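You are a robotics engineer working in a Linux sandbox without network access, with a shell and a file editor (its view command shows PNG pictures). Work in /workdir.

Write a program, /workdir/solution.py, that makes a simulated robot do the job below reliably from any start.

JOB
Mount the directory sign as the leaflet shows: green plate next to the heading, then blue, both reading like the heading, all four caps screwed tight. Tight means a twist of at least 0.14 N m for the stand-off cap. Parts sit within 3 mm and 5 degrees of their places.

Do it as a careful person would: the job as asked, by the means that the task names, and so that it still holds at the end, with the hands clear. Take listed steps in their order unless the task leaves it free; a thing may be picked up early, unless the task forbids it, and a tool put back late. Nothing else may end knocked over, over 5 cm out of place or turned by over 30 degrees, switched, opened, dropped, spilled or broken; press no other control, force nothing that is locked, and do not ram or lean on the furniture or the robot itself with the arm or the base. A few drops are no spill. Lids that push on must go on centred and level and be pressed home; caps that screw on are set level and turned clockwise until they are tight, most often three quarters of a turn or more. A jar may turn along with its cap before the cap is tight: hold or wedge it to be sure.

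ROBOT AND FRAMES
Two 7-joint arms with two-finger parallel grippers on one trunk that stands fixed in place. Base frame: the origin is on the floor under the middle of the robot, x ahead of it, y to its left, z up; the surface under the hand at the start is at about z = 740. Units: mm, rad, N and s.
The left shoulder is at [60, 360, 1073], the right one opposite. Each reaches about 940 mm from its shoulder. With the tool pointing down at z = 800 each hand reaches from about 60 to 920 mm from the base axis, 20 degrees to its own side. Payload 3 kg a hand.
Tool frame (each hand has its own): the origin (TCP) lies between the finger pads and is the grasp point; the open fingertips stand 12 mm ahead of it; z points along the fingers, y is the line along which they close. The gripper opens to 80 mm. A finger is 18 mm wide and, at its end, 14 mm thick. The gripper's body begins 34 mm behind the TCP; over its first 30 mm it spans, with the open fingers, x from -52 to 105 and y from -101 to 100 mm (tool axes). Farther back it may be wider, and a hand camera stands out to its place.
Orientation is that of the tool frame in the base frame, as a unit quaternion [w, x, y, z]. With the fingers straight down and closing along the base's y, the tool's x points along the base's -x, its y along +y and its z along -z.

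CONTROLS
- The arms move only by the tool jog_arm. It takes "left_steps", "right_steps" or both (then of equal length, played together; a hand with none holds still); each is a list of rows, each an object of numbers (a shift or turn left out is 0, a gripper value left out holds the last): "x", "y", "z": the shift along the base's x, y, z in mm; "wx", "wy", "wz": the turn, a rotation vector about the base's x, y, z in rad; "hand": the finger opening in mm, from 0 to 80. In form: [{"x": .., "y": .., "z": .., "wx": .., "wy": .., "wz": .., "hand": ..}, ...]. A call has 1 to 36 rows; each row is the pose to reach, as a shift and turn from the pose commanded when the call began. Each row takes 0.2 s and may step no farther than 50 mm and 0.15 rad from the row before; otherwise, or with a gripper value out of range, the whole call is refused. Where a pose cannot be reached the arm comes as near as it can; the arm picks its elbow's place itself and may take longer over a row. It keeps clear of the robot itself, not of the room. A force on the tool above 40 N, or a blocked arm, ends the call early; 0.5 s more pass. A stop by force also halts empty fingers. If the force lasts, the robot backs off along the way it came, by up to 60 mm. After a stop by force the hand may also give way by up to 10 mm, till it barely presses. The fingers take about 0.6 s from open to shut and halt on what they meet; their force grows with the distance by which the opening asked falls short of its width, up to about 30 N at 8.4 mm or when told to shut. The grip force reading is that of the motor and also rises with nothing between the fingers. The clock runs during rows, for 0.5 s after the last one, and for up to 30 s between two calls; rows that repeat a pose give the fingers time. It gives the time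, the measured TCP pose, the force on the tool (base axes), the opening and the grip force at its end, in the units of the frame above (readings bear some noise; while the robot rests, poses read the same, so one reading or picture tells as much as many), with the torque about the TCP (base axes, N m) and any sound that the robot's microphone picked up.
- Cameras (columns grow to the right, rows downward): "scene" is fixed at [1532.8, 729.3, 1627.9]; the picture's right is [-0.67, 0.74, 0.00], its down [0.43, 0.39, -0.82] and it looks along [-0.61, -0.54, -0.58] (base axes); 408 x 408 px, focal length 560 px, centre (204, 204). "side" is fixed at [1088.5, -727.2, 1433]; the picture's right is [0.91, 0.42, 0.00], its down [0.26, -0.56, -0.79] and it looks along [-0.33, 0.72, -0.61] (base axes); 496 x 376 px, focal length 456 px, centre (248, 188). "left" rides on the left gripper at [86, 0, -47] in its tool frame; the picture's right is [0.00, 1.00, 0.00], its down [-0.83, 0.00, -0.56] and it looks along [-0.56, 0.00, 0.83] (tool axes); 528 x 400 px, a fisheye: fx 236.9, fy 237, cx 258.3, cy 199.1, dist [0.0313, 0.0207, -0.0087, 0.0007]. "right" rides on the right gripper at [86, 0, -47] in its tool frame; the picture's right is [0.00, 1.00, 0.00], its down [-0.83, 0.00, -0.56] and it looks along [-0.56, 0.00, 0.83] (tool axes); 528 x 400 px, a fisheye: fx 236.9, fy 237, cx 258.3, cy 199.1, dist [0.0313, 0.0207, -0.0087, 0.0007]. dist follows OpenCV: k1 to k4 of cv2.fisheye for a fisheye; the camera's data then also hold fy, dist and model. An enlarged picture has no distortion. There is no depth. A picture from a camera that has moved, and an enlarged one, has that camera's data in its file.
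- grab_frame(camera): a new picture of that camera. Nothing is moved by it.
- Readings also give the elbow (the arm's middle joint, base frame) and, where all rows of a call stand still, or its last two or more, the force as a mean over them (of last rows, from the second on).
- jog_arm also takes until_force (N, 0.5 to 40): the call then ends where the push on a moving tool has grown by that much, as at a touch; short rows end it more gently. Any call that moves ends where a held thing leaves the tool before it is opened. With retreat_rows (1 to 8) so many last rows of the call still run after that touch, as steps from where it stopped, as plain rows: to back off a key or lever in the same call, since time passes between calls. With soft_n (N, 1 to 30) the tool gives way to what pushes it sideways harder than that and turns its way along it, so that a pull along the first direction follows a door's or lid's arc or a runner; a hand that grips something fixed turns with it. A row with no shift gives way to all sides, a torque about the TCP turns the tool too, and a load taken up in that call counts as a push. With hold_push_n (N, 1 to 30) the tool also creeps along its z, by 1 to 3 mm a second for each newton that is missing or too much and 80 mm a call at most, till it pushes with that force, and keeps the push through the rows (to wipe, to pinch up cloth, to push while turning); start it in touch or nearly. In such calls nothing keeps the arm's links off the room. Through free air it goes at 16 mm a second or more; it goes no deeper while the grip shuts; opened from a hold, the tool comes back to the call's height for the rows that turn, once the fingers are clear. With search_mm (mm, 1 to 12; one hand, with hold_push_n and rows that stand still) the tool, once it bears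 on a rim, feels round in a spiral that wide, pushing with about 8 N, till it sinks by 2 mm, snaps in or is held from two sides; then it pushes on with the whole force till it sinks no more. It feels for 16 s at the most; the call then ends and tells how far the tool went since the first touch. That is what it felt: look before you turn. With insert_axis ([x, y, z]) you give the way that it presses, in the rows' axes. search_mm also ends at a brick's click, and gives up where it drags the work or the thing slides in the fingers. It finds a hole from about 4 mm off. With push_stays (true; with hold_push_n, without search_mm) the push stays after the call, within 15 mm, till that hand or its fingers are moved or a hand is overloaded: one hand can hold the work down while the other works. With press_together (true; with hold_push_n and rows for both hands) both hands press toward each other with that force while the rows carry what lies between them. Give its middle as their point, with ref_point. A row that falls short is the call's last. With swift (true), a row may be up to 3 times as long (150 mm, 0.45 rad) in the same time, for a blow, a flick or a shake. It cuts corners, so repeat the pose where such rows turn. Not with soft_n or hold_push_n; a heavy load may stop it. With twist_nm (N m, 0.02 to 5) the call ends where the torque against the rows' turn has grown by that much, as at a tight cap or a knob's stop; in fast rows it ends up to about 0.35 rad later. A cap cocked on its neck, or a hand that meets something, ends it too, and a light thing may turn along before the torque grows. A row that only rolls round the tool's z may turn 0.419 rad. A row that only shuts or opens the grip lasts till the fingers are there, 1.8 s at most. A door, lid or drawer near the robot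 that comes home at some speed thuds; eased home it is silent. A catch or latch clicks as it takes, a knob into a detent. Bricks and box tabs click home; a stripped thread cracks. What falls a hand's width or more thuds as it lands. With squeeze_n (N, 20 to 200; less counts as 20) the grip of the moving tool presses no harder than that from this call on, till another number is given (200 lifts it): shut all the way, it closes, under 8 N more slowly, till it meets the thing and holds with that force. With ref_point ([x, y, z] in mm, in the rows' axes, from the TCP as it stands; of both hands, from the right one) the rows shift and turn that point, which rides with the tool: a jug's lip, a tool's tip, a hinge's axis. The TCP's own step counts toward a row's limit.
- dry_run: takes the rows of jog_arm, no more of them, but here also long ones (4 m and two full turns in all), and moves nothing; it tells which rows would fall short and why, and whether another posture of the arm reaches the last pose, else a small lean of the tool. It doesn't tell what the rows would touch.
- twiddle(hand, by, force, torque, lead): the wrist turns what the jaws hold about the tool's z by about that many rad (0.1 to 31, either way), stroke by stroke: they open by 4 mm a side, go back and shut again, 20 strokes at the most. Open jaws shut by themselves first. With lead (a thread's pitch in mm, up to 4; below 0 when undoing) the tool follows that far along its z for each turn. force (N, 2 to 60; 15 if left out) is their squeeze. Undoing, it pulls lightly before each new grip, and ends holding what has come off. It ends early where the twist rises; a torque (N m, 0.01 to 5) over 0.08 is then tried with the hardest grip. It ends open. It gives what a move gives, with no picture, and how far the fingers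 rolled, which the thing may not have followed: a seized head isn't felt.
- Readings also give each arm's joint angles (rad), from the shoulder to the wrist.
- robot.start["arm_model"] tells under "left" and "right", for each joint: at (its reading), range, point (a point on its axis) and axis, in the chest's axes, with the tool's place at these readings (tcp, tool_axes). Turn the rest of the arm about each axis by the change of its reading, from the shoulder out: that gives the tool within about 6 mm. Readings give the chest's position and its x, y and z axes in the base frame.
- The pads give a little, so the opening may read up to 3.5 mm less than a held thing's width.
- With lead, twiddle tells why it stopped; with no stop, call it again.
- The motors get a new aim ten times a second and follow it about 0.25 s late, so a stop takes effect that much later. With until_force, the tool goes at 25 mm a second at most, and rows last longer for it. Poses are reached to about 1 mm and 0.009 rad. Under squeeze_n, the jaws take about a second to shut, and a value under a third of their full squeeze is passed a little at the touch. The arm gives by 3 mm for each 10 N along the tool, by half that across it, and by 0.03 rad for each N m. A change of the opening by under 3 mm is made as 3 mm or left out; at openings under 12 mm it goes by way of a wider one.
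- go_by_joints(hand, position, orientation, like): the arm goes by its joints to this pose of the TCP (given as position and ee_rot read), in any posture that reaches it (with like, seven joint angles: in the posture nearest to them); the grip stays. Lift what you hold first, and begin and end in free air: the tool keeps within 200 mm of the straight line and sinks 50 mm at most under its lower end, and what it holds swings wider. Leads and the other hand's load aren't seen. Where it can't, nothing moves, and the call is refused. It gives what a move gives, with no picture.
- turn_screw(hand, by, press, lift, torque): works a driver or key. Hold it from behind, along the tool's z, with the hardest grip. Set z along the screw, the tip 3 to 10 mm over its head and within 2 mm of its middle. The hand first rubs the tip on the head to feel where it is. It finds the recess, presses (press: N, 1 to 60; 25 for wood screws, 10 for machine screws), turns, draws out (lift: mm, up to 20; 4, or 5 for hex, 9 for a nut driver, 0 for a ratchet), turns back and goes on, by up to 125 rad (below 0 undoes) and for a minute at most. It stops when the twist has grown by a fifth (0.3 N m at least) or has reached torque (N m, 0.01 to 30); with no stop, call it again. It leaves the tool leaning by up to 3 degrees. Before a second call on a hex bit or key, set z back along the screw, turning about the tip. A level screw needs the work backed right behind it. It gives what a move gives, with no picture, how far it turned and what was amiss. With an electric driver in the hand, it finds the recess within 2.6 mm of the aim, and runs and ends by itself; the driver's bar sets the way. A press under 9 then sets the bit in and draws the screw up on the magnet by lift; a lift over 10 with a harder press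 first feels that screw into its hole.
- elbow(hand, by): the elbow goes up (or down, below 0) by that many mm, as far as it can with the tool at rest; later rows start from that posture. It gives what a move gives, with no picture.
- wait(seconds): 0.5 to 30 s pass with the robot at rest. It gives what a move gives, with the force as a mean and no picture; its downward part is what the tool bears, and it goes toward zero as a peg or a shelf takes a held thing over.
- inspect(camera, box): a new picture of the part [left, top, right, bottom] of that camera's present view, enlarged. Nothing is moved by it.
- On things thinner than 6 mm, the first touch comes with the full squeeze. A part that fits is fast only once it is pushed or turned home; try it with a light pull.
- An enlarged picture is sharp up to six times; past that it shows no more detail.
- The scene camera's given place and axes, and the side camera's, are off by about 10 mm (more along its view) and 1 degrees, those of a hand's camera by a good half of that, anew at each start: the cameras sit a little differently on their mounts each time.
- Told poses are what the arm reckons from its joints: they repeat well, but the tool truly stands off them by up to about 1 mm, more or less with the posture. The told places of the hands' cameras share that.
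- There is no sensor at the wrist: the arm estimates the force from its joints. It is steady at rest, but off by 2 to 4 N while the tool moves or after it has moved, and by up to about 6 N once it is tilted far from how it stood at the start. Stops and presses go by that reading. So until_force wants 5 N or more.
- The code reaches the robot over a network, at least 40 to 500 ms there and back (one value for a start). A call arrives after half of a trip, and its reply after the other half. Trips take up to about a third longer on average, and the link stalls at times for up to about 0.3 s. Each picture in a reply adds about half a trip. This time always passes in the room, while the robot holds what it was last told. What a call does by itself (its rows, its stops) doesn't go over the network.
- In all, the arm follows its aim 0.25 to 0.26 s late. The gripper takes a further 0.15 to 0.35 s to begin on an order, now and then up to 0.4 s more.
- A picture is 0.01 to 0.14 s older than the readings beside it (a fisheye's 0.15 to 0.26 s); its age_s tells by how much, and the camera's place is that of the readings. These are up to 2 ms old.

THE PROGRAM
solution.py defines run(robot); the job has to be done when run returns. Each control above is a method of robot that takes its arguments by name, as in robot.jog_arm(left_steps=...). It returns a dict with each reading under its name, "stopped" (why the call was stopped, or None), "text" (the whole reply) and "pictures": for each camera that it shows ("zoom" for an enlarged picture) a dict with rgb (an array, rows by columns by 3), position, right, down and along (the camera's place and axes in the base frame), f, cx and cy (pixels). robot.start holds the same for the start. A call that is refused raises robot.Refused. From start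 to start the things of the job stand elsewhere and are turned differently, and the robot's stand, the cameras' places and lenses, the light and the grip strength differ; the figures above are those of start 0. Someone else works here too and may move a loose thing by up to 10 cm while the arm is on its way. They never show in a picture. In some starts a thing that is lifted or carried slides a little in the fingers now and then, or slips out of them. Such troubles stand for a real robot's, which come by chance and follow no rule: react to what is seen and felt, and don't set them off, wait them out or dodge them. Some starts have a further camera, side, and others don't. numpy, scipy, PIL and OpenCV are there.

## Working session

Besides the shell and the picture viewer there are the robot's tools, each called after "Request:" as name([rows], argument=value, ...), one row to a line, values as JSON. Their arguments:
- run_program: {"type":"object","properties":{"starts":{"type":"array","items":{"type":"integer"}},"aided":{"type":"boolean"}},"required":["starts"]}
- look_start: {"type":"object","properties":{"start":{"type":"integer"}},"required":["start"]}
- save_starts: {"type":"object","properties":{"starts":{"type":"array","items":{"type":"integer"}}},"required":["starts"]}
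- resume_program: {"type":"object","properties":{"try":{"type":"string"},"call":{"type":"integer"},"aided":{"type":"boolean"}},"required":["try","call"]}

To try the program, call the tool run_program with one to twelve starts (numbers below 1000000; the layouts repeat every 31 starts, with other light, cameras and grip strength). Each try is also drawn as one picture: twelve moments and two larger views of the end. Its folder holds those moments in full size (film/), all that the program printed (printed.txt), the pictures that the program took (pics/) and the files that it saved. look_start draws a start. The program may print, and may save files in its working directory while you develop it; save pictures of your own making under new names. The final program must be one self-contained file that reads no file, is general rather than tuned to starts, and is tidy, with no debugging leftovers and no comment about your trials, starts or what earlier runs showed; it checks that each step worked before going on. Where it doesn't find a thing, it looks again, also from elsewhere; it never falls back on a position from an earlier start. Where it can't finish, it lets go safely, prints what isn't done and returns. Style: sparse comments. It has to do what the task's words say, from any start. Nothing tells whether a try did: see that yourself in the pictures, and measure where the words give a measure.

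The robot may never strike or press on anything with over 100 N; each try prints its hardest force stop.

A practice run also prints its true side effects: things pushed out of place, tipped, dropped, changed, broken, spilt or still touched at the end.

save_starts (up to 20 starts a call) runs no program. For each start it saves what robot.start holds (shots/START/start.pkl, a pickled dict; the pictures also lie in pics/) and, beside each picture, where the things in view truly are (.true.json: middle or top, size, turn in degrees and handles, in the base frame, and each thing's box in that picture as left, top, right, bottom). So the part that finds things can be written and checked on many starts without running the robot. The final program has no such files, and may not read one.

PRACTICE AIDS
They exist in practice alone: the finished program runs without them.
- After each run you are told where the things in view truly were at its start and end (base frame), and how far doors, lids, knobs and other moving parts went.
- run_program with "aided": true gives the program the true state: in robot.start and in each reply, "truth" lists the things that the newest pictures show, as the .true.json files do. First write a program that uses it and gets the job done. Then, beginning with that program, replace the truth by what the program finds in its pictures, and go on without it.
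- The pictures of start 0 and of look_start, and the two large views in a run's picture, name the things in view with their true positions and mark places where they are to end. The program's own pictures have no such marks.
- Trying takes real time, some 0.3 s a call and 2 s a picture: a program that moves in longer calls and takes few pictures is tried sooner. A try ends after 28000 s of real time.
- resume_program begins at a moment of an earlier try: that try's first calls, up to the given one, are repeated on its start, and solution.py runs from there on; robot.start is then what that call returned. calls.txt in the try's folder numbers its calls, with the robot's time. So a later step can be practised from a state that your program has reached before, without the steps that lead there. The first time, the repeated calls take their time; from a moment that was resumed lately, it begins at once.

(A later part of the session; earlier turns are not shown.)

```bash
cd /workdir && cat src/p2_view.py src/p3_survey.py
```

```text
# ---------------------------------------------------------------- pictures and edge fitting

class Camera:
    """A hand camera at one moment; mount is how it sits off its told place, in its own axes."""

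    def __init__(self, picture, told, tool, opening, mount):
        self.focal = np.array([picture["f"], picture.get("fy", picture["f"])])
        self.middle = np.array([picture["cx"], picture["cy"]]) - 0.5
        self.dist = picture["dist"] if picture.get("model") == "fisheye" else None
        self.size = np.array(picture["rgb"].shape[1::-1])
        self.told, self.tool, self.opening = told, tool, opening
        self.blockers = []
        self.correct(mount)

    def correct(self, mount):
        self.eye, self.axes = nudged(self.told, mount)

    def pixels(self, points):
        return project((points - self.eye) @ self.axes, self.focal, self.dist) + self.middle

    def scale(self, point):
        return self.focal[0] / max((point - self.eye) @ self.axes[:, 2], 1)

    def sees(self, points, border=3):
        q = self.pixels(points)
        seen = np.all((q > border) & (q < self.size - 1 - border), -1)
        if self.dist is not None:
            seen &= np.linalg.norm(q - self.middle, axis=-1) < 1.1 * self.focal[0]
        eye, local = to_local(self.tool, self.eye), to_local(self.tool, points)
        local[..., 1] = np.abs(local[..., 1])
        gap = self.opening / 2
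        for low, high in (([-10, gap - 0.7, -14], [10, gap + 16, 13]),
                          ([-13, gap + 3, -40], [13, gap + 32, -10]),
                          ([-55, -110, -120], [34, 110, -33])):
            seen &= ~crosses_box(eye * [1, 0, 1], local, low, high)
        for frame, half in self.blockers:
            seen &= ~crosses_box(to_local(frame, self.eye), to_local(frame, points), -half, half)
        return seen


class View(Camera):
    def __init__(self, picture, tool, opening, mount):
        super().__init__(picture, told_frame(picture), tool, opening, mount)
        self.smooth = cv2.GaussianBlur(picture["rgb"].astype(np.float32), (0, 0), 0.8)
        self.fields = {}

    def colours(self, points):
        return sample(self.smooth, self.pixels(points))

    def field(self, blur):
        if blur not in self.fields:
            self.fields[blur] = edge_field(self.smooth, blur)
        return self.fields[blur]


def told_frame(picture):
    u, _, vt = np.linalg.svd([picture[key] for key in ("right", "down", "along")])
    return np.array(picture["position"], float), (u @ vt).T


def edge_field(image, blur):
    """Edge direction as a doubled angle, with a length that levels off at 1 for clear edges."""
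    soft = cv2.GaussianBlur(image, (0, 0), blur)
    gx, gy = (cv2.Sobel(soft, -1, *order) * (blur + 0.5) / 8 for order in ((1, 0), (0, 1)))
    xx, yy, xy = (gx * gx).sum(2), (gy * gy).sum(2), (gx * gy).sum(2)
    return np.dstack([xx - yy, 2 * xy]) / (xx + yy + 30)[..., None]


def project(rays, focal, dist):
    if dist is None:
        return focal * rays[..., :2] / np.maximum(rays[..., 2:], 1e-3)
    off = np.maximum(np.linalg.norm(rays[..., :2], axis=-1, keepdims=True), 1e-9)
    angle = np.minimum(np.arctan2(off, rays[..., 2:]), 1.7)
    return focal * rays[..., :2] / off * angle * (1 + sum(k * angle ** (2 * i + 2) for i, k in enumerate(dist)))


def sample(image, pixels):
    listed = np.clip(pixels, -2, 4000).reshape(-1, 2).astype(np.float32)
    rows = np.resize(listed, (len(listed) // 1024 + 1, 1024, 2))
    values = cv2.remap(image, rows, None, cv2.INTER_LINEAR, borderMode=cv2.BORDER_REPLICATE)
    values = values.reshape(rows.size // 2, -1)
    return values[:len(listed)].reshape(*pixels.shape[:-1], values.shape[1])


# An outline is an array of rows [point, tangent, weight]; hidden edges have the weight 0.

def segment(a, b, count, weight=1.0):
    points = a + (b - a) * (np.arange(count)[:, None] + 0.5) / count
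    return np.c_[points, np.tile(np.r_[unit(b - a), weight], (count, 1))]


def arc(centre, u, v, radius, start, end, count, weight=1.0):
    a = start + (end - start) * (np.arange(count)[:, None] + 0.5) / count
    return np.c_[centre + radius * (np.cos(a) * u + np.sin(a) * v), np.cos(a) * v - np.sin(a) * u,
                 np.full(count, weight)]


def facing(eye, point, axis, radius):
    """Axes across a cylinder, the first toward the eye, and the half angle of its visible side."""
    toward = eye - point - axis * ((eye - point) @ axis) + 1e-6
    u = unit(toward)
    return u, np.cross(axis, u), np.arccos(min(radius / np.linalg.norm(toward), 0.999))


def flanks(foot, top, u, v, radius, half, count, weight=1.0):
    sides = (radius * (np.cos(half) * u + side * np.sin(half) * v) for side in (-1, 1))
    return [segment(foot + side, top + side, count, weight * (half > 0.5)) for side in sides]


def part_outline(part, eye):
    kind, axis = part.kind, part.axis
    u, v, half = facing(eye, part.centre, axis, kind.radius)
    ends = [part.centre + side * axis * (kind.height / 2 - bevel) for side, bevel in zip((-1, 1), kind.bevels)]
    rows = flanks(*ends, u, v, kind.radius, half, 8)
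    for side, end, bevel in zip((-1, 1), ends, kind.bevels):
        face = part.centre + side * axis * kind.height / 2
        shown = side * (unit(eye - face) @ axis) > 0.12
        rows.append(arc(end, u, v, kind.radius, -half, half, 14, float(half > 0.5 and (not shown or bevel > 0.7))))
        rows.append(arc(face, u, v, kind.radius - bevel, 0, 2 * np.pi, 28, float(shown)))
        rows.append(arc(face, u, v, kind.bore, 0, 2 * np.pi, 12, float(shown and (side < 0 or kind is BARREL))))
    return np.vstack(rows)


def stud_outline(tip, floor, eye):
    u, v, half = facing(eye, tip, Z, STUD_RADIUS)
    foot = at_height(tip, tip[2] - STUD_TOP + floor)
    return np.vstack(flanks(foot, tip - Z, u, v, STUD_RADIUS, half, 10)
                     + [arc(foot, u, v, STUD_RADIUS, -1.2, 1.2, 6, float(floor == PANEL_TOP and half > 1)),
                        arc(tip, u, v, STUD_RADIUS - 1, 0, 2 * np.pi, 14)])


def rule_outline(panel):
    rows = []
    for side in (-1, 1):
        row = RULE_ROW + side * RULE_HALF[1]
        rows.append(segment(*to_world(panel, [[-RULE_HALF[0], row, 0], [RULE_HALF[0], row, 0]]), 30))
        end = side * RULE_HALF[0]
        rows.append(segment(*to_world(panel, [[end, RULE_ROW - 0.4, 0], [end, RULE_ROW + 0.4, 0]]), 3))
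    return np.vstack(rows)


def rim_outline(frame, half, eye, count, sign=1):
    """The silhouette of a slab seen from above; frame lies in its middle."""
    rows, local = [], to_local(frame, eye)
    for a, b in ((0, 1), (1, 0)):
        for side in (-1, 1):
            ends = np.zeros((2, 3))
            ends[:, a], ends[:, b] = side * half[a], (half[b] - 5) * np.array([-1, 1])
            ends[:, 2] = half[2] * (-1 if side * local[a] > half[a] else 1)
            rows.append(segment(*to_world(frame, ends), int(count * half[b] / half[0]) + 2))
    return np.vstack(rows)


def plate_outline(plate, eye):
    holes = to_world(plate, [[side * STUD_SPAN, 0, PLATE_HALF[2]] for side in (-1, 1)])
    return np.vstack([rim_outline(plate, PLATE_HALF, eye, 50)]
                     + [arc(hole, *plate[1].T[:2], 4.0, 0, 2 * np.pi, 24) for hole in holes])


def normals(view, outline):
    q = view.pixels(outline[:, :3])
    along = unit(view.pixels(outline[:, :3] + 0.1 * outline[:, 3:6]) - q + 1e-12)
    return q, along[:, ::-1] * [-1, 1]


def support(view, outline, blur, shifts=np.zeros((1, 3))):
    """For each shift of the outline, its summed agreement with the picture's edges; and the points' count."""
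    outline = outline[(outline[:, 6] > 0) & view.sees(outline[:, :3])]
    if not len(outline):
        return np.zeros(len(shifts)), 0
    n = normals(view, outline)[1]
    doubled = np.c_[n[:, 0] ** 2 - n[:, 1] ** 2, 2 * n[:, 0] * n[:, 1]]
    found = sample(view.field(blur), view.pixels(outline[:, :3] + shifts[:, None]))
    return (found * doubled).sum((1, 2)), len(outline)


def nearest_edges(view, outline, reach):
    q, n = normals(view, outline)
    steps = np.arange(-reach - 1, reach + 1.01, 0.5)
    lines = q[:, None] + steps[:, None] * n[:, None]
    profile = sum(sample(view.smooth, lines + k * (n[:, ::-1] * [1, -1])[:, None]) for k in (-1.2, 0, 1.2)) / 3
    slope = np.linalg.norm(profile[:, 2:] - profile[:, :-2], axis=2)
    before, here, after, steps = slope[:, :-2], slope[:, 1:-1], slope[:, 2:], steps[2:-2]
    merit = (here >= before) * (here >= after) * here / (here + 10) * np.exp(-0.5 * (steps / reach) ** 2)
    best = np.arange(len(q)), merit.argmax(1)
    a, b, c = before[best], here[best], after[best]
    offset = steps[best[1]] + np.clip(0.25 * (a - c) / np.minimum(a - 2 * b + c, -1e-6), -0.5, 0.5)
    weight = outline[:, 6] * view.sees(outline[:, :3], reach + 2)
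    return q + offset[:, None] * n, n, weight * (merit[best] > 0) * (b > 2) * b / (b + 10), weight


def fit_edges(views, model, guess, spread, reaches):
    """Fits the parameters of model(x, view) to the edges; also gives the share of the outline that was found."""
    x, spread = np.array(guess, float), np.array(spread, float)
    free = np.flatnonzero(spread)
    for reach in reaches:
        matches = [nearest_edges(view, model(x, view), reach) for view in views]
        weight, visible = (np.concatenate([m[i] for m in matches]) for i in (2, 3))

        def residuals(y):
            return np.concatenate([((view.pixels(model(y, view)[:, :3]) - m[0]) * m[1]).sum(1)
                                   for view, m in zip(views, matches)])

        error = residuals(x)
        jacobian = np.stack([(residuals(x + 1e-3 * spread * (np.arange(len(x)) == i)) - error) * 1e3
                             for i in free], 1)
        weight = weight * (np.abs(jacobian).max(1) < 3e3)
        step, drift = np.zeros(len(free)), (x - guess)[free] / spread[free]
        for _ in range(6):
            w = weight / (1 + ((error + jacobian @ step) / (0.3 * reach)) ** 2)
            step = -np.linalg.solve(jacobian.T @ (jacobian * w[:, None]) + np.eye(len(free)),
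                                    jacobian.T @ (w * error) + drift)
        x[free] += step * spread[free]
    found = (weight > 0.25) & (np.abs(residuals(x)) < 0.6 * reaches[-1])
    return x, found.sum() / max(visible.sum(), 12)


# ---------------------------------------------------------------- finding things on the table

CELL = 3.0
CHART = np.stack(np.broadcast_arrays(*np.ix_(np.arange(260, 1080, CELL), np.arange(-640, 640, CELL)), 0), -1)


class Chart:
    """Views redrawn as seen from straight above at a height, in colours relative to the table's."""

    def __init__(self, views, z):
        self.points = CHART + np.multiply.outer(z, Z)
        self.layers = []
        for view in views:
            seen = cv2.erode(view.sees(self.points).astype(np.uint8), np.ones((5, 5))) > 0
            weight = seen * unit(view.eye - self.points)[..., 2] ** 4
            colour = view.colours(self.points) + 2
            self.layers.append((weight, colour / table_colour(colour[seen])))
        self.cover = sum(weight for weight, _ in self.layers)
        self.edges = [self.mean(lambda colour: edge_field(100 * colour, 1.2)[..., i]) for i in (0, 1)]

    def mean(self, feature):
        total = sum(weight * feature(colour) for weight, colour in self.layers)
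        return (total / (self.cover + 0.01)).astype(np.float32)

    def search(self, lines, mask, inside, outside, yaws, count, allowed=lambda yaw: 1):
        """The best places (score, x, y, yaw) for a shape with edges on the lines and the mask only inside."""
        best, best_yaw = np.full(mask.shape, -np.inf), np.zeros(mask.shape)
        half = int(np.linalg.norm(np.vstack([lines[:, :3], inside, outside]), axis=1).max() / CELL) + 2

        def gather(image, points, weights):
            kernel = np.zeros((2 * half + 1,) * 2, np.float32)
            np.add.at(kernel, tuple(np.rint(points[:, :2] / CELL).astype(int).T + half), weights / len(points))
            return cv2.filter2D(image, -1, kernel, borderType=cv2.BORDER_CONSTANT)

        for yaw in yaws:
            R = turn(yaw * Z).T
            doubled = 2 * (heading(lines[:, 3:].T) + yaw)
            score = (gather(self.edges[0], lines[:, :3] @ R, np.cos(doubled))
                     - gather(self.edges[1], lines[:, :3] @ R, np.sin(doubled))
                     + gather(mask, inside @ R, 1.0) - gather(mask, outside @ R, 0.7)) * allowed(yaw)
            best_yaw[score > best] = yaw
            best = np.maximum(best, score)
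        return [(best[at], *self.points[at][:2], best_yaw[at]) for at in peaks(best, count, 100)]

    def rectangles(self, half, mask, count=1):
        inside = grid(*(np.linspace(8 - h, h - 8, 14) for h in half), [0])
        return self.search(border(half), mask, inside, border(half + 10)[:, :3], np.radians(range(0, 180, 2)), count)


def table_colour(colours):
    tint, middle = np.log(colours[:, ::2] / colours[:, 1:2]), np.zeros(2)
    for _ in range(8):
        distance = np.linalg.norm(tint - middle, axis=1)
        near = distance <= max(0.15, np.quantile(distance, 0.05))
        middle = np.median(tint[near], 0)
    return np.median(colours[near], 0)


def tints(colour):
    return np.log(colour[..., 0] / colour[..., 1]), np.log(colour[..., 2] / colour[..., 1]), colour.mean(-1)


def is_board(colour):
    red, blue, light = tints(colour)
    return (red > 0.1) & (blue < -1.35 * red) & (blue > -0.9) & (light > 0.95)


def is_panel(colour):
    red, blue, _ = tints(colour)
    return (red > 0.08) & (blue < -0.04) & ~is_board(colour)


def is_paper(colour):
    red, blue, light = tints(colour)
    return (light > 1.1) & (np.abs(red - 0.05) < 0.15) & (np.abs(blue + 0.1) < 0.22)


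def is_plate(colour, name):
    red, blue, _ = tints(colour)
    return (red < -0.15) & (blue < 0) if name == "green" else (red < 0) & (blue > 0.2)


def peaks(score, count, spacing):
    score, found = score.astype(np.float32), []
    for _ in range(count):
        found.append(np.unravel_index(score.argmax(), score.shape))
        cv2.circle(score, (int(found[-1][1]), int(found[-1][0])), int(spacing / CELL), -9, -1)
    return found


def border(half):
    ring = np.array([[1, 1, 0], [-1, 1, 0], [-1, -1, 0], [1, -1, 0], [1, 1, 0]]) * np.r_[half, 0]
    return np.vstack([segment(a, b, int(np.linalg.norm(b - a) / 4)) for a, b in zip(ring, ring[1:])])


def fit_flat(views, frame, outline, reaches):
    """Refines the place and turn of something that lies flat; outline takes a frame and the eye."""
    x, share = fit_edges(views, lambda x, view: outline(nudged(frame, x), view.eye), np.zeros(6),
                         [10, 10, 0, 0, 0, 0.05], reaches)
    return nudged(frame, x), share


def slab_outline(half, thickness):
    return lambda top, eye: rim_outline(shifted(top, -thickness / 2 * Z), np.r_[half, thickness / 2], eye, 40)


def find_panel(views, before):
    """The panel's frame lies in the middle of its face, with y toward the heading."""
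    chart = Chart(views, PANEL_TOP - 3)
    mask = chart.mean(lambda colour: is_panel(colour) | is_plate(colour, "green") | is_plate(colour, "blue"))
    score, x, y, yaw = chart.rectangles(PANEL_HALF, mask)[0]
    if score < 0.9:
        raise Miss("the panel is not to be seen")
    outline = slab_outline(PANEL_HALF, PANEL_TOP - TABLE)
    panel, _ = fit_flat(views, flat_frame(x, y, yaw, PANEL_TOP), outline, (6, 4, 3, 2))
    choices = [panel, compose(panel, flat_frame(0, 0, np.pi, 0))]
    if before is not None:
        return max(choices, key=lambda choice: choice[1][:, 0] @ before[1][:, 0])
    lettering = [max(heading_contrast(view, choice) for view in views) for choice in choices]
    if max(lettering) < 1.5 * min(lettering):
        raise Miss("the panel's heading is not to be seen")
    return choices[np.argmax(lettering)]


def heading_contrast(view, panel):
    points = to_world(panel, grid(np.arange(-60, 61, 2), np.arange(66, 87, 2), [0]))
    return np.ptp(np.quantile(view.colours(points)[:, 1], [0.1, 0.9])) * view.sees(points).all()


def find_boards(views):
    chart = Chart(views, BOARD_TOP)
    mask = chart.mean(lambda colour: is_board(colour) | is_plate(colour, "green") | is_plate(colour, "blue"))
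    outline = slab_outline(BOARD_HALF, BOARD_TOP - TABLE)
    return [fit_flat(views, flat_frame(x, y, yaw, BOARD_TOP), outline, (5, 3, 2))[0]
            for score, x, y, yaw in chart.rectangles(BOARD_HALF, mask, 2) if score > 0.7]


def leaflet_outline(leaflet, _):
    """The leaflet's frame lies in the middle of its lower edge, with x pointing out of its face."""
    low, high = (to_world(leaflet, [[x, -LEAFLET_HALF, z], [x, LEAFLET_HALF, z]])
                 for x, z in ((0, 0), (-LEAFLET_LEAN, LEAFLET_HEIGHT)))
    return np.vstack([segment(*low, 50), segment(*high, 20), segment(low[0], high[0], 30), segment(low[1], high[1], 30)])


def find_leaflet(views, panel):
    chart = Chart(views, TABLE + 1)
    along = np.linspace(8 - LEAFLET_HALF, LEAFLET_HALF - 8, 50)
    outside = np.vstack([grid([9, 16], along, [0]), grid(np.linspace(-12, 0, 10), [-235, -222, 222, 235], [0])])

    def faces_panel(yaw):
        offset = (panel[0] - chart.points) @ turn(yaw * Z)
        return (np.abs(offset[..., 0] - 270) < 180) & (np.abs(offset[..., 1]) < 250)

    places = chart.search(segment(-LEAFLET_HALF * Y, LEAFLET_HALF * Y, 100), chart.mean(is_paper),
                          grid([-12, -6], along, [0]), outside, np.radians(range(0, 360, 3)), 4, faces_panel)
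    guesses = [compose(flat_frame(x, y, yaw, TABLE + 1), flat_frame(0, slide, 0, 0))
               for _, x, y, yaw in places for slide in range(-120, 121, 6)]
    guess = max(guesses, key=lambda frame: sum(support(v, leaflet_outline(frame, v.eye), 2.5)[0][0] for v in views))
    leaflet, share = fit_flat(views, guess, leaflet_outline, (8, 6, 4, 3, 2))
    if share < 0.25:
        raise Miss("the leaflet is not to be seen")
    return leaflet


def find_plate(views, name):
    """A plate's frame, on the rack or wherever it has fallen; it may be half a turn off."""
    best = 0.55, None
    for z in RAIL_TOP + 3, TABLE + 5, BARREL_TOP, STUD_TOP + 3:
        chart = Chart(views, z)
        score, x, y, yaw = chart.rectangles(PLATE_HALF[:2], chart.mean(lambda colour: is_plate(colour, name)))[0]
        plate = flat_frame(x, y, yaw, z)
        for spread, reaches in ([4, 4, 8, 0, 0.1, 0.03], (8, 6, 4)), ([3, 3, 4, 0.005, 0.05, 0.02], (6, 4, 3, 2)):
            plate, share = fit_plate(views, plate, spread, reaches)
        if score > 0.6 and share > best[0]:
            best = share, plate
        if best[0] > 0.8:
            break
    if best[1] is None:
        raise Miss(f"the {name} plate is not to be seen")
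    return best[1]


def fit_plate(views, plate, spread, reaches):
    x, share = fit_edges(views, lambda x, view: plate_outline(nudged(plate, x), view.eye), np.zeros(6), spread, reaches)
    return nudged(plate, x), share


def turn_to_read(views, plate, name):
    """Turns a plate's frame so that x runs in its reading direction, as its arrow tells."""
    u, v = np.meshgrid(np.arange(44.0, 104), np.arange(-21.0, 22), indexing="ij")
    arrow = (u > 60) & (np.abs(v) < np.where(u < 74, 5, 89 - u))
    arrow = cv2.GaussianBlur(arrow.astype(np.float32), (0, 0), 1.5)[5:-5, 3:-3]
    match = {1: 0, -1: 0}
    for side in match:
        points = to_world(plate, np.dstack([side * u, v, np.full_like(u, PLATE_HALF[2])]))
        for view in views:
            if view.sees(points).all():
                red = view.colours(points)[..., 0]
                ink = red - red[:, [1, 2, -3, -2]].mean(1, keepdims=True)
                match[side] = max(match[side], cv2.matchTemplate(ink, arrow, cv2.TM_CCOEFF_NORMED).max())
    side = max(match, key=match.get)
    if match[side] < max(0.8, match[-side] + 0.08):
        raise Miss(f"the {name} plate's arrow is not to be seen")
    return compose(plate, flat_frame(0, 0, np.pi * (side != ARROW_SIDE[name]), 0))


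def find_blobs(views, floor, likelihood):
    """Spots that differ from their surroundings, the clearest and likeliest first."""
    chart = Chart(views, cv2.blur(floor(CHART), (5, 5)) + 8)

    def oddness(colour):
        image = np.clip(110 * colour, 0, 255).astype(np.uint8)
        odd = np.minimum(np.linalg.norm(image - cv2.medianBlur(image, 17).astype(np.float32), axis=2), 70)
        odd = cv2.dilate(cv2.erode(odd, np.ones((2, 2)), anchor=(0, 0)), np.ones((2, 2)), anchor=(1, 1))
        return cv2.GaussianBlur(odd, (0, 0), 1.7)

    odd = chart.mean(oddness)
    rods = [cv2.line(np.zeros((17, 17), np.uint8), *(tuple(int(round(8 + end * v)) for v in level(angle)[:2])
                                                    for end in (-8, 8)), 1) for angle in np.arange(12) * np.pi / 12]
    streaks = np.max([cv2.morphologyEx(odd, cv2.MORPH_OPEN, rod) for rod in rods], 0)
    score = (odd - streaks) * likelihood(chart.points)
    summits = score * (score == cv2.dilate(score, np.ones((5, 5))))
    return [chart.points[at] for at in peaks(summits, 40, 18) if summits[at] > 2]
```

```bash
cd /workdir && cat src/p4_close.py src/p5_world.py; cat dbg.py; cat tr; cat dev.py
```

```text
# ---------------------------------------------------------------- measuring from close by

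FINE = (10, 7, 5, 4, 3)


def match(view, outline):
    total, count = support(view, outline, 1.5)
    return total[0] / max(count, 20)


def best_shift(view, outline, radius, axes=(X, Y)):
    """The shift within a plane at which the outline agrees best with the picture, and how well."""
    scale = view.scale(outline[:, :3].mean(0))
    step = max(0.7, 1.5 / scale, radius / 15)
    shifts = grid(*[np.arange(-radius, radius + 0.1, step)] * 2) @ np.array(axes)
    total, count = support(view, outline, round(max(0.45 * step * scale, 1)), shifts)
    return shifts[total.argmax()], total.max() / max(count, 20)


def fit_part(view, part, spread, axes=np.eye(3)):
    def varied(x):
        return Part(part.kind, part.centre + axes @ x[:3], turn(axes @ x[3:]) @ part.axis)

    return varied(fit_edges([view], lambda x, _: part_outline(varied(x), view.eye), np.zeros(6), spread, FINE)[0])


def best_part(view, guesses, radius, spread, doubt=lambda part: 0, axes=np.eye(3), plane=(X, Y)):
    """The fit that explains most of the picture's edges, if it explains them well."""
    def evidence(part):
        total, count = support(view, part_outline(part, view.eye), 1.5)
        return total[0] - 0.35 * count - doubt(part)

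    found = []
    for guess in guesses:
        shift, score = best_shift(view, part_outline(guess, view.eye), radius, plane)
        found.append((score, Part(guess.kind, guess.centre + shift, guess.axis)))
    part = max((fit_part(view, part, spread, axes) for _, part in sorted(found, key=lambda f: -f[0])[:8]), key=evidence)
    return part if match(view, part_outline(part, view.eye)) > 0.56 else None


def find_part(view, spot, kinds, floor):
    """The barrel or cap that stands, leans or lies near a spot; floor gives the heights under points."""
    ring = np.array([level(angle) for angle in np.radians(range(0, 360, 15))])

    def lowest_floor(part):
        end = part.centre - np.sign(part.axis[2]) * part.axis * part.kind.height / 2
        return floor(end - part.kind.radius * unit(Z - part.axis * part.axis[2] + 1e-6))

    def leans(part):
        return abs(part.tilt - np.rint(part.tilt / (np.pi / 2)) * np.pi / 2) > 0.15

    def unsupported(part):
        under = floor(part.centre + np.vstack([ring, 0.3 * ring]) * (part.kind.radius + 3))
        gap = np.abs(part.centre[2] - part.half_height - under).min()
        return np.clip(gap - 2.5, 0, 8) + 8 * (leans(part) and under.max() <= lowest_floor(part))

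    guesses = []
    for kind in kinds:
        axes = [Z, *unit(Z + 0.4 * ring[::3]), *(ring[:12] if kind is BARREL else [-Z, *ring[::2]])]
        for axis in axes:
            guess = Part(kind, spot, axis)
            guesses.append(Part(kind, at_height(spot, floor(spot) + guess.half_height), axis))
    part = best_part(view, guesses, 14, [3, 3, 4, 0.2, 0.2, 0.2], unsupported)
    if part is None:
        return None
    if part.kind is BARREL and part.axis[2] < 0:
        part.axis = -part.axis
    spread = [1, 1, 0, 0.03, 0.03, 0.03]
    if leans(part):
        heights = np.array([lowest_floor(part)])
    else:
        quarters = np.rint(part.tilt / (np.pi / 2))
        part.axis = unit(at_height(part.axis, 0)) if quarters == 1 else (1 - quarters) * Z
        heights, spread[3:] = floor(part.centre + 6 * ring), (0, 0, 0.05 * (quarters == 1))
    height = heights[np.abs(heights + part.half_height - part.centre[2]).argmin()] + part.half_height
    part.centre = view.eye + (part.centre - view.eye) * (height - view.eye[2]) / (part.centre[2] - view.eye[2])
    return fit_part(view, part, spread)


def find_held(view, expected):
    """The part between the fingers, which may have slid or turned there."""
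    axes = view.tool[1]
    guesses = [Part(expected.kind, expected.centre, turn(angle * axes[:, 1]) @ expected.axis)
               for angle in (0, -0.15, 0.15, -0.3, 0.3, -0.5, 0.5)]
    part = best_part(view, guesses, 9, [2, 0.5, 2, 0.01, 0.15, 0.01], axes=axes, plane=axes.T[::2])
    if part is None:
        raise Miss(f"the {expected.kind.name} is not to be seen between the fingers")
    return part


def find_stud(view, tip, floor):
    shift, _ = best_shift(view, stud_outline(tip, floor, view.eye), 12)
    x, _ = fit_edges([view], lambda x, _: stud_outline(tip + x, floor, view.eye), shift, [1, 1, 0], FINE)
    if match(view, stud_outline(tip + x, floor, view.eye)) < 0.5:
        raise Miss("the stud is not where it was")
    return tip + x


def measure_plate(view, plate, spread, reaches):
    plate, share = fit_plate([view], plate, spread, reaches)
    if share < 0.55:
        raise Miss("the plate is not where it should be")
    return plate


def panel_outline(panel, floors, eye):
    tips = to_world(panel, STUDS) + (STUD_TOP - PANEL_TOP) * Z
    return np.vstack([rule_outline(panel)] + [stud_outline(tip, floor, eye) for tip, floor in zip(tips, floors)])


def fit_mount(far, near, panel):
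    """How a camera sits on its mount, from views of the bare panel with the hand turned different ways."""
    def placed(x, view):
        view.correct(x[:6])
        return nudged(panel, x[6:])

    def outline(x, view):
        return panel_outline(placed(x, view), [PANEL_TOP] * 4, view.eye)

    def errors(y):
        off = [(view.pixels(to_world(placed(y * spread, view), STUDS)) - q) * w[:, None] for view, q, w in marks]
        return np.r_[y, np.ravel(off)]

    spread = np.array([6, 6, 14, 0.012, 0.012, 0.012, 8, 8, 0.5, 0, 0, 0.03])
    rim = slab_outline(PANEL_HALF, PANEL_TOP - TABLE)
    x, _ = fit_edges(far, lambda x, view: rim(placed(x, view), view.eye), np.zeros(12), spread, (8, 6, 4, 3, 2, 2))
    marks = []
    for view in far + near:
        shift, score = best_shift(view, outline(x, view), 18) if view in near else (0, 0.5)
        points = to_world(placed(x, view), STUDS) + shift
        marks.append((view, view.pixels(points), view.sees(points) * max(score, 0) / view.scale(points.mean(0)) ** 0.5))
    x = least_squares(errors, x / np.maximum(spread, 1e-9), loss="soft_l1").x * spread
    x, share = fit_edges(near, outline, x, spread, (10, 8, 6, 5, 4, 3, 3))
    if share < 0.5:
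        raise Miss("the panel's studs are not to be seen clearly")
    return x[:6], nudged(panel, x[6:] * [1, 1, 0, 1, 1, 1])


# ---------------------------------------------------------------- what is known of the table

DIRECTIONS = unit(np.delete(grid(*[(-1, 0, 1)] * 3), 13, 0))
SLAB_WEIGHT = 5


def hull(frame, points):
    """Planes round some points; the greatest distance from a plane is at most that from their hull."""
    faces = DIRECTIONS @ frame[1].T
    return np.c_[faces, -(to_world(frame, points) @ faces.T).max(0)]


def cylinder_hull(centre, axis, radius, height):
    rims = [radius * level(a) + z * Z for a in np.arange(8) * np.pi / 4 for z in (-height / 2, height / 2)]
    return hull((centre, turn(swing(Z, axis))), rims)


def slab(top, half, thickness):
    return shifted(top, -thickness / 2 * Z), np.r_[half, thickness / 2]


class Obstacles:
    """Gives the room left round spheres. Slabs may be passed closely, so room to them counts several times."""

    def __init__(self, slabs, hulls):
        self.planes = np.array([hull(frame, corners(half)) for frame, half in slabs] + hulls, np.float32)
        self.planes = self.planes.reshape(-1, len(DIRECTIONS), 4)
        self.weights = np.array([SLAB_WEIGHT] * len(slabs) + [1] * len(hulls))

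    def distances(self, points):
        return (self.planes @ np.c_[points, np.ones(len(points))].T.astype(np.float32)).max(1)

    def room(self, spheres):
        to_table = SLAB_WEIGHT * (spheres[:, 2] - spheres[:, 3] - TABLE)
        return np.vstack([to_table, (self.distances(spheres[:, :3]) - spheres[:, 3]) * self.weights[:, None]]).min()


class World:
    def __init__(self):
        self.panel = self.leaflet = self.rack = None
        self.leaflet_margin = 25
        self.boards, self.parts = [], []
        self.plates = {}
        self.mounted = []
        self.filled = {BARREL: set(), CAP: set()}
        self.tight = set()
        self.lost_at, self.empty_spots = None, []

    def stud(self, index, z=STUD_TOP):
        return at_height(to_world(self.panel, STUDS[index]), z)

    def stud_floor(self, index):
        if list(PLATE_ROW)[index // 2] in self.mounted:
            return PLATE_TOP
        return BARREL_TOP if index in self.filled[BARREL] else PANEL_TOP

    def plate_seat(self, name):
        return compose(self.panel, flat_frame(0, PLATE_ROW[name], 0, BARREL_TOP + PLATE_HALF[2] - PANEL_TOP))

    def leaflet_face(self):
        middle = np.array([-LEAFLET_LEAN, 0, LEAFLET_HEIGHT]) / 2
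        frame = compose(self.leaflet, (middle, turn(swing(Z, unit(middle)))))
        return frame, np.array([1, LEAFLET_HALF + 8, np.linalg.norm(middle)])

    def sides(self):
        """How far the work's own space reaches to the right and to the left."""
        edges = [to_world(board, corners(np.r_[BOARD_HALF, 0]))[:, 1] for board in self.boards]
        edges = np.concatenate([*edges, self.panel[0][1] + np.array([-390, 390])])
        return edges.min() - 190, edges.max() + 190

    def posts(self):
        """Each stud with what sits on it, as an upright cylinder: centre, radius and height."""
        sizes = [(CAP.radius, 43) if index in self.filled[BARREL] else (STUD_RADIUS, 33) for index in range(4)]
        return [(self.stud(index, PANEL_TOP + height / 2), radius, height) for index, (radius, height) in enumerate(sizes)]

    def slabs(self, skip=None):
        slabs = [slab(board, BOARD_HALF, BOARD_TOP - TABLE) for board in self.boards]
        if self.rack is not None:
            slabs += [slab(compose(self.rack, flat_frame(side * RAIL_SPAN, 0, 0, RAIL_TOP - BOARD_TOP)), RAIL_HALF, 12)
                      for side in (-1, 1)]
        if self.panel is not None and skip != "panel":
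            slabs.append(slab(self.panel, PANEL_HALF, PANEL_TOP - TABLE))
            slabs += [(self.plate_seat(name), PLATE_HALF) for name in self.mounted]
        return slabs + [(frame, PLATE_HALF) for name, frame in self.plates.items() if name != skip]

    def obstacles(self, skip=None):
        """All but skip, which is a part, a stud's index, a plate's name or the panel."""
        hulls = [cylinder_hull(p.centre, p.axis, p.kind.radius, p.kind.height) for p in self.parts if p is not skip]
        if self.panel is not None and skip != "panel":
            hulls += [cylinder_hull(centre, Z, radius, height)
                      for index, (centre, radius, height) in enumerate(self.posts()) if index != skip]
        if self.boards:
            hulls += [hull((0 * Z, np.eye(3)), grid((250, 1200), (y, 2 * y), (TABLE, TABLE + 270))) for y in self.sides()]
        if self.leaflet is not None:
            face, _ = self.leaflet_face()
            side = [[0, 0, 0], [-LEAFLET_LEAN, 0, LEAFLET_HEIGHT], [-LEAFLET_DEPTH, 0, 0]]
            points = to_world(self.leaflet, np.vstack([side + sign * LEAFLET_HALF * Y for sign in (-1, 1)]))
            hulls.append(hull(face, to_local(face, points)) - [0, 0, 0, self.leaflet_margin])
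        return Obstacles(self.slabs(skip), hulls)

    def floor(self, points):
        height = np.full(np.shape(points)[:-1], TABLE)
        for frame, half in self.slabs():
            over = np.all(np.abs(to_local(frame, points)[..., :2]) < half[:2], -1)
            height = np.where(over, np.maximum(height, frame[0][2] + half[2]), height)
        return height

    def likelihood(self, points):
        """How likely it is that a blob there is a loose barrel or cap."""
        def within(frame, half, margin):
            return np.all(np.abs(to_local(frame, points)[..., :2]) < half[:2] + margin, -1)

        def near(spot, radius):
            return apart(points.T, spot).T < radius

        middle = np.mean([board[0] for board in self.boards] + [self.panel[0]], 0)
        right, left = self.sides()
        doubt = [(points[..., 1] < right + 30) | (points[..., 1] > left - 30),
                 within(shifted(self.leaflet, -200 * self.leaflet[1][:, 0]), np.array([200, LEAFLET_HALF]), 4),
                 0.7 * ~within((middle, np.eye(3)), np.array([360, 480]), 0), 0.6 * within(self.panel, PANEL_HALF, 0),
                 0.85 * within(compose(self.panel, flat_frame(0, 76, 0, 0)), np.array([75, 14]), 0)]
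        doubt += [0.9 * within(frame, PLATE_HALF, 8) for frame in self.plates.values()]
        doubt += [0.8 * within(self.plate_seat(name), PLATE_HALF, 0) for name in self.mounted]
        if self.rack is not None:
            beyond = (points[..., 1] - self.rack[0][1]) * np.sign(self.rack[0][1] - self.panel[0][1]) > 0
            doubt.append(0.8 * (beyond | within(self.rack, BOARD_HALF, 6)))
        doubt += [near(self.stud(index), 9) for index in range(4)]
        doubt += [0.55 * near(corner, 17) for frame, half in self.slabs()
                  for corner in to_world(frame, corners(half * [1, 1, 0] - [4, 4, 0]))[::2]]
        likelihood = 1 - np.max(doubt, 0)
        for spot in self.empty_spots:
            likelihood *= 1 - 0.6 * near(spot, 14)
        if self.lost_at is not None:
            likelihood *= 1 + 3 * np.exp(-(apart(points.T, self.lost_at).T / 110) ** 2)
        return likelihood

    def free_spots(self):
        """Level places with room round them, on or between the boards."""
        middle = np.mean([board[0] for board in self.boards] or [self.panel[0]], 0)
        spots = at_height(middle, 0) + grid(np.arange(-160, 161, 20), np.arange(-400, 401, 20), [0])
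        ring = np.array([24 * level(angle) for angle in np.arange(12) * np.pi / 6])
        spots[:, 2] = self.floor(spots)
        spots = spots[(self.floor(spots[:, None] + ring) == spots[:, 2:]).all(1) & (spots[:, 2] < RAIL_TOP)]
        obstacles = self.obstacles()
        return spots[obstacles.distances(spots + 10 * Z)[obstacles.weights == 1].min(0) > 38]




# ================= DEV ONLY =================
import pickle as _pk, traceback as _tb, time as _time
np.set_printoptions(precision=2, suppress=True, linewidth=200)
_RAW = []
_LOG, _CALLS, _S = [], [], dict(n=0, truth=None, link=None, cpu=0)
def _plain(o):
    if isinstance(o, View): return ('view', o._id, o._mount.copy())
    if isinstance(o, Part): return ('part', o.kind.name, o.centre.copy(), o.axis.copy())
    if isinstance(o, Kind): return ('kind', o.name)
    if isinstance(o, (list, tuple)): return type(o)(_plain(i) for i in o)
    if isinstance(o, dict): return {k: _plain(v) for k, v in o.items()}
    if callable(o) or isinstance(o, (Arm, Grasp)): return None
    return o
def _p(*a): print(f"  [{_S['n']} t{_S['link'].state['t']:.0f}]", *a, flush=True)
_c0 = Link.call
def _call(self, control, **k):
    _S['link'] = self
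    r = _c0(self, control, **k); _S['n'] += 1
    if r.get('truth'): _S['truth'] = r['truth']
    _RAW.append((control, k, {a: b for a, b in r.items() if a not in ('pictures', 'truth', 'arm_model')}))
    if r.get('stopped') and 'until_force' not in k and 'twist_nm' not in k: _p('STOP', r['stopped'][:100])
    extra = {a: b for a, b in r.items() if not a.startswith(('left', 'right', 'chest', 'stopped')) and a not in ('t', 'text', 'stopped', 'truth', 'pictures', 'arm_model') and b}
    if extra: _p('EXTRA', extra)
    if 'heard' in r.get('text', '') or 'sound' in r.get('text', ''): _p('SOUND', r['text'][-300:])
    return r
Link.call = _call
_v0, _corr = View.__init__, Camera.correct
def _correct(self, mount): self._mount = np.array(mount); _corr(self, mount)
Camera.correct = _correct
def _vinit(self, picture, tool, opening, mount):
    _v0(self, picture, tool, opening, mount); self._id = len(_LOG)
    _LOG.append(dict(pic=picture, tool=tool, opening=opening, mount=np.array(mount), truth=_S['truth'], call=_S['n']))
View.__init__ = _vinit
def _near(name, c):
    T = [t for t in _S['truth'] or [] if name in t['name'] and 'centre' in t]
    if not T: return ''
    t = min(T, key=lambda t: np.linalg.norm(np.array(t['centre']) - c))
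    return f"err {c - t['centre']} tilt {t.get('tilt')} yaw {t.get('yaw')}"
def _show(name, a, r):
    if isinstance(r, Part):
        return f"{r.kind.name} {r.centre} tilt {np.degrees(r.tilt):.1f} m {match(a[0], part_outline(r, a[0].eye)):.2f} {_near(r.kind.name, r.centre)}"
    if name == 'find_stud': return f"{r} shift {r - a[1]} m {match(a[0], stud_outline(r, a[2], a[0].eye)):.2f}"
    if name == 'fit_mount': return f"mount {r[0] * [1, 1, 1, 57.3, 57.3, 57.3]} panel {r[1][0]} {np.degrees(heading(r[1][1][:, 0])):.2f}"
    if isinstance(r, tuple) and len(r) == 2 and np.shape(r[1]) == (3, 3):
        return f"{r[0]} yaw {np.degrees(heading(r[1][:, 0])):.2f} tilt {np.degrees(np.arccos(min(r[1][2, 2], 1))):.1f} " + _near({'measure_plate': 'door plate', 'find_plate': 'door plate', 'find_panel': 'panel'}.get(name, '--'), r[0])
    if name == 'find_blobs': return str([tuple(int(v) for v in b[:2]) for b in r])
    if name == 'find_boards': return str([b[0][:2].round() for b in r])
    return str(r)
def _wrap(name):
    f = globals()[name]
    def g(*a, **k):
        rec = dict(f=name, a=_plain(a), call=_S['n']); _CALLS.append(rec); t0 = _time.process_time()
        ids = [v._id for v in (a[0] if isinstance(a[0], list) else [a[0]])]
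        try: r = f(*a, **k)
        except Miss as m: _p(f'#{len(_CALLS) - 1}', name, ids, 'MISS', m); raise
        rec['r'] = _plain(r); _p(f'#{len(_CALLS) - 1}', name, ids, _show(name, a, r), f'({_time.process_time() - t0:.1f}s)')
        return r
    globals()[name] = g
for _n in ('find_panel', 'find_leaflet', 'find_boards', 'find_plate', 'turn_to_read', 'find_blobs', 'find_part', 'find_held', 'find_stud', 'measure_plate', 'fit_mount'): _wrap(_n)
def _trace(cls, name, show=lambda self, a, r: r):
    f = getattr(cls, name)
    def g(self, *a, **k):
        r = f(self, *a, **k); _p(name, show(self, a, r)); return r
    setattr(cls, name, g)
def _st(arm): return f"{arm.name} {arm.pose[0]} yaw {arm.coordinates(arm.pose)[5]:.2f} F {arm.reading('ft_force')} op {arm.opening} g {arm.reading('grip_force')}"
_trace(Arm, 'lower', lambda s, a, r: f"short {r:.1f} {_st(s)}")
_trace(Arm, 'slips_round', lambda s, a, r: f"{r} {[x[2].get(s.name + '_opening') for x in _RAW[-14:]]} g {_S.get('g')} {_near('cap', s.pose[0])} {_near('panel', s.world.panel[0])}")
def _rollshow(s, a, r): return f"{a[0]:.2f} -> {r:.2f} {_near('cap', s.pose[0])}"
_r0 = Arm.roll
def _roll(self, *a, **k):
    r = _r0(self, *a, **k)
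    if k: _S['g'] = self.reading('grip_force'); _p('stroke', _rollshow(self, a, r))
    return r
Arm.roll = _roll
_trace(Arm, 'grip', lambda s, a, r: _st(s))
_trace(Job, 'measure_panel', lambda s, a, r: f"{s.world.panel[0]} {np.degrees(heading(s.world.panel[1][:, 0])):.2f} {_near('panel', s.world.panel[0])}")
_trace(Job, 'sees_on_stud', lambda s, a, r: f"{a[0].name} {a[1]} {r} panel {s.world.panel[0]}")
_trace(Job, 'sees_mounted')
_pd = plan_drag
def plan_drag(arms, places):
    g, i, sh = _pd(arms, places); w = arms[0].world; c, e = flat(w.panel[0]), flat(w.panel[1][:, 0]); n = round(np.linalg.norm(sh) / 10)
    for _ in range(n): c, e = trail(c, e, flat(STUDS[i]), flat(sh) / n)
    _p('DRAG', places, g.arm.name, i, sh, 'tilt', np.arccos(min(-g.pose[1][2, 2], 1)).round(2), 'expect', np.round(c, 1), np.degrees(np.angle(e)).round(1))
    return g, i, sh
_run = run
def run(robot):
    try: _run(robot)
    except Exception: _tb.print_exc(file=__import__('sys').stdout)
    finally: _pk.dump(dict(views=_LOG, calls=_CALLS, raw=_RAW), open('log.pkl', 'wb'))
import builtins as _b
_out = open('trace.txt', 'w')
def print(*a, **k):
    k.pop('file', None); k.pop('flush', None); _b.print(*a, **k, file=_out, flush=True)
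    if not str(a[0]).startswith(('  [', 'stroke')): _b.print(*a, **k)
#!/bin/sh
# tr RUN PATTERN BEFORE AFTER
grep -v "find_plate\|turn_to\|find_boards\|find_leaf\|^left\|^right\|EXTRA\|find_blobs\|stroke" runs/$1/trace.txt | sed 's/ ([0-9.]*s)$//; s/  */ /g; s/\[ /[/g' | grep -B${3:-6} -A${4:-2} -- "$2" | cut -c1-${5:-170}
import glob,pickle,numpy as np,cv2
from PIL import Image
np.set_printoptions(precision=2,suppress=True,linewidth=170)
exec(compile(''.join(open(f).read() for f in sorted(glob.glob('/workdir/src/p*.py'))),'sol','exec'))
from lay import things
def toolof(r,h):
    q=r[h+'_ee_rot']; return np.array(r[h+'_position']),Rotation.from_quat([*q[1:],q[0]]).as_matrix()
def startviews(s):
    d=pickle.load(open(f'/workdir/shots/{s}/start.pkl','rb'))
    return [View(d['pictures'][h],toolof(d,h),80,np.zeros(6)) for h in('left','right')]
def logview(l,mount=np.zeros(6)): return View(l['pic'],toolof(l['read'],l['hand']),l['read'][l['hand']+'_opening'],mount)
def draw(v,o,col=(0,255,0),im=None):
    im=v.smooth.astype('uint8') if im is None else im; o=o[(o[:,6]>0)&v.sees(o[:,:3])]
    for q in v.pixels(o[:,:3]): cv2.circle(im,(int(round(q[0])),int(round(q[1]))),1,col,-1)
    return im
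def sheet(ims,n,w=None,out='/workdir/v/a.png',labels=None):
    H=max(i.shape[0] for i in ims); W=max(i.shape[1] for i in ims); o=[]
    for k,i in enumerate(ims):
        b=np.zeros((H,W,3),'uint8'); b[:i.shape[0],:i.shape[1]]=i if i.ndim==3 else i[...,None]
        if w: b=cv2.resize(b,(w,int(w*H/W)),interpolation=3)
        if labels: cv2.putText(b,str(labels[k]),(3,14),0,.45,(255,0,255))
        o.append(b)
    while len(o)%n: o.append(o[0]*0)
    Image.fromarray(np.vstack([np.hstack(o[i:i+n]) for i in range(0,len(o),n)])).save(out)
import re,ast
def truth_of(s):
    T=things(s%31)+things(s%31+31) if s%31<9 else things(s%31)
    o={}
    for t in T: o[(t['name'],tuple(t['centre']))]=t
    return list(o.values())
def runlog(s): return pickle.load(open(sorted(glob.glob(f'/workdir/runs/011_start{s}/log.pkl'))[-1],'rb'))
class Log:
    def __init__(s,name):
        s.dir=sorted(glob.glob(f'/workdir/runs/{name}*'))[-1]; d=pickle.load(open(s.dir+'/log.pkl','rb')); s.V,s.C,s.R=d['views'],d['calls'],d.get('raw')
    def view(s,i,mount=None):
        l=s.V[i]; return View(l['pic'],l['tool'],l['opening'],l['mount'] if mount is None else mount)
    def un(s,o):
        if isinstance(o,tuple) and len(o) and isinstance(o[0],str):
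            if o[0]=='view': return s.view(o[1],o[2])
            if o[0]=='part': return Part(BARREL if o[1]=='barrel' else CAP,o[2],o[3])
            if o[0]=='kind': return BARREL if o[1]=='barrel' else CAP
        if isinstance(o,(list,tuple)): return type(o)(s.un(i) for i in o)
        return o
    def args(s,k): return s.un(s.C[k]['a'])
    def res(s,k): return s.un(s.C[k].get('r'))
    def find(s,f): return [k for k,c in enumerate(s.C) if c['f']==f]
```

```bash
cd /workdir && cp -r src src_018 && ./tr 018_start25 "Trouble" 7 0 190 | head -70; cat t25.py | head -40
```

```text
 [39 t86] #11 find_part [18] cap [659.46 189.44 750.85] tilt 90.0 m 0.55 err [-101.54 -40.56 -2.15] tilt 0 yaw -5.0
 [41 t88] #12 find_part [19] barrel [655.67 189.81 749.5 ] tilt 90.0 m 0.64 err [-3.33 -1.19 0.5 ] tilt 90 yaw -178.0
 [42 t88] #13 find_part [20] cap [761.33 228.96 753. ] tilt 0.0 m 0.81 err [0.33 -1.04 0. ] tilt 0 yaw -5.0
 [44 t91] #14 find_part [21] cap [760.84 288.83 753. ] tilt 0.0 m 0.88 err [0.84 -1.17 0. ] tilt 0 yaw 173.0
 [45 t91] #15 find_part [22] cap [839.88 212.94 753. ] tilt 0.0 m 0.90 err [0.88 -1.06 0. ] tilt 0 yaw -125.0
 [46 t91] #16 find_part [23] barrel [733.92 391.76 756. ] tilt 0.0 m 0.72 err [0.92 -1.24 0. ] tilt 0 yaw 13.0
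 [48 t94] #17 find_part [24] cap [903.01 215.01 747. ] tilt 0.0 m 0.92 err [0.01 0.01 0. ] tilt 0 yaw 3.0
Trouble in finding the things: the left arm fell short of its goal.
--
 [161 t294] #42 find_part [58] barrel [661.48 243.74 756. ] tilt 0.0 m 0.85 err [1.48 -0.26 0. ] tilt 180 yaw 155.0
 [163 t297] lower short 0.3 left [661.2 243.9 761.3] yaw -1.83 F [1.1 0.5 1. ] op 28.6 g 0.1
 [164 t299] grip left [661.3 243.9 761.3] yaw -1.83 F [1.5 0.6 0.9] op 17.8 g 35.6
 [167 t304] #43 find_held [59] barrel [628.66 -5.9 817.85] tilt 0.3 m 0.81 err [1.66 -0.9 -0.15] tilt 180 yaw 152.0
 [167 t304] #44 find_stud [59] [626.88 -4.87 788.8 ] shift [-0.17 0.37 0. ] m 0.80
 [169 t307] lower short 2.0 left [625.9 -4.8 772.2] yaw -1.86 F [0.6 1.8 3.6] op 17.8 g 36.4
 [172 t309] sees_on_stud barrel 1 True panel [718.81 57.15 756.8 ]
Trouble in mounting a barrel: no barrel is found within reach.
--
 [275 t509] #72 find_part [93] barrel [580.17 347.68 756. ] tilt 0.0 m 0.81 err [1.17 -0.32 0. ] tilt 0 yaw 26.0
 [277 t512] lower short 0.3 left [580.4 347.5 761.2] yaw 0.79 F [1.3 0.5 -0.2] op 29.3 g 0.1
 [278 t513] grip left [580.3 347.5 761.2] yaw 0.79 F [1.3 1.2 -0.5] op 18.3 g 36.6
 [281 t518] #73 find_held [94] barrel [789.89 110. 818.2 ] tilt 0.1 m 0.79 err [1.89 -0. 0.2 ] tilt 0 yaw 17.0
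 [281 t518] #74 find_stud [94] [790.3 111.64 788.8 ] shift [1.86 0.73 0. ] m 0.76
 [283 t522] lower short 1.7 left [789.3 112.3 771.9] yaw 0.64 F [-0.6 3.2 3.3] op 18.3 g 36.0
 [286 t525] sees_on_stud barrel 0 False panel [719.29 28.3 756.8 ]
Trouble in mounting a barrel: it is not seen to be done.
--
 [316 t593] #88 find_part [108] None
 [318 t598] #89 find_part [109] None
 [320 t601] #90 find_part [110] None
 [323 t608] #91 find_part [111] None
 [326 t617] #92 find_part [112] None
 [330 t626] #93 find_part [113] None
 [333 t634] #94 find_part [114] None
Trouble in mounting a barrel: the left arm fell short of its goal.
--
 [376 t718] #110 find_part [129] None
 [378 t722] #111 find_part [130] None
 [380 t725] #112 find_part [131] None
 [382 t728] #113 find_part [132] None
 [384 t731] #114 find_part [133] None
 [388 t740] #115 find_part [134] None
 [390 t743] #116 find_part [135] cap [613.6 -34.14 763.8 ] tilt 0.0 m 0.37 err [-147.4 -264.14 10.8 ] tilt 0 yaw -5.0
Trouble in mounting a barrel: no barrel is found within reach.
--
 [454 t835] lower short 13.7 right [650.2 33.3 789.9] yaw 1.03 F [-0.1 -1.2 -0.7] op 53.2 g 35.6
 [456 t836] #128 measure_plate [156] [662.19 51.28 810.37] yaw -120.80 tilt 0.3 err [0.19 1.28 -0.63] tilt 1 yaw -121.0
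 [458 t839] lower short 13.5 right [652.4 31. 789.9] yaw 1.03 F [0.4 1.1 -0.6] op 53.2 g 35.0
 [460 t840] #129 measure_plate [157] [662.16 51.5 810.15] yaw -120.84 tilt 0.2 err [0.16 1.5 -0.85] tilt 1 yaw -121.0
 [462 t842] lower short 13.4 right [650.3 30.4 789.8] yaw 1.03 F [0.8 -0.1 0.1] op 53.2 g 35.5
 [464 t844] #130 measure_plate [158] [662.15 51.4 809.47] yaw -120.83 tilt 0.2 err [0.15 1.4 -1.53] tilt 1 yaw -121.0
 [466 t846] lower short 13.2 right [652.6 34.9 789.6] yaw 1.03 F [0.5 1.3 -1.7] op 53.2 g 35.5
Trouble in mounting the blue plate: what is held does not go down.
from t6 import *
def fk(state,model,h):
    m=model[h]; q=np.array(state[h+'_joint angles']); R=np.eye(3); t=np.zeros(3); P=[];AX=[]
    for i in range(7):
        p=np.array(m['point'][i]); a=np.array(m['axis'][i]); P.append(R@p+t); AX.append(R@a)
        Ri=turn(a*(q[i]-m['at'][i])); t=t+R@(p-Ri@p); R=R@Ri
    c=np.array(state['chest position']); return np.array(P)+c,np.array(AX)
def segdist(a,b,c,d):
    s=np.linspace(0,1,101)[:,None]; A=a+s*(b-a); C=c+s*(d-c); D=np.linalg.norm(A[:,None]-C,axis=2); i,j=np.unravel_index(D.argmin(),D.shape); return D.min(),s[i,0],s[j,0]
if __name__=='__main__':
  for run in sys.argv[1:]:
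    L=Log(run); s=int(run.split('start')[1]); w,A=world_of(s%31); model=A[0].link.state['arm_model']; prev=None
    top=to_world(w.leaflet,[[-LEAFLET_LEAN,y,LEAFLET_HEIGHT] for y in(-210,210)]); w.leaflet_margin=0; ob=w.obstacles(); print(run,top)
    for n,(c,k,r) in enumerate(L.R,1):
        if 'left_position' not in r: continue
        if c=='jog_arm' and prev is not None:
            h='left' if 'left_steps' in k else 'right'; a=A[h=='right']; row=k[h+'_steps'][-1]
            want=np.array(prev[h+'_position'])+[row[x] for x in 'xyz']; miss=np.linalg.norm(want-r[h+'_position'])
            P,AX=fk(r,model,h); a.link.state=r; span,slack,S,el=a.posture(a.pose); room=(ob.distances(S[:,:3])[-1]-S[:,3])
            if miss>4.5 and not(r['stopped'] and 'force' in r['stopped'] and miss<14 and room.min()>20) and 'twist_nm' not in k:
                E=np.array(r[h+'_elbow']); d,u,v=segdist(P[5],E,*top); F=P[5]-AX[4]*384*np.sign(AX[4]@(P[5]-E)); d2,u2,v2=segdist(P[5],F,*top)
                print(n,h[0],a.pose[0].round(),'miss',(r[h+'_position']-want).round(),'span %.0f'%span,'room %.0f@%d'%(room.min(),room.argmin()),'elbow off',(E-el).round(),'| w-e %.0f@%.2f axis %.0f@%.2f v%.2f'%(d,u,d2,u2,v2),(r['stopped'] or '')[14:60])
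        prev=r
```

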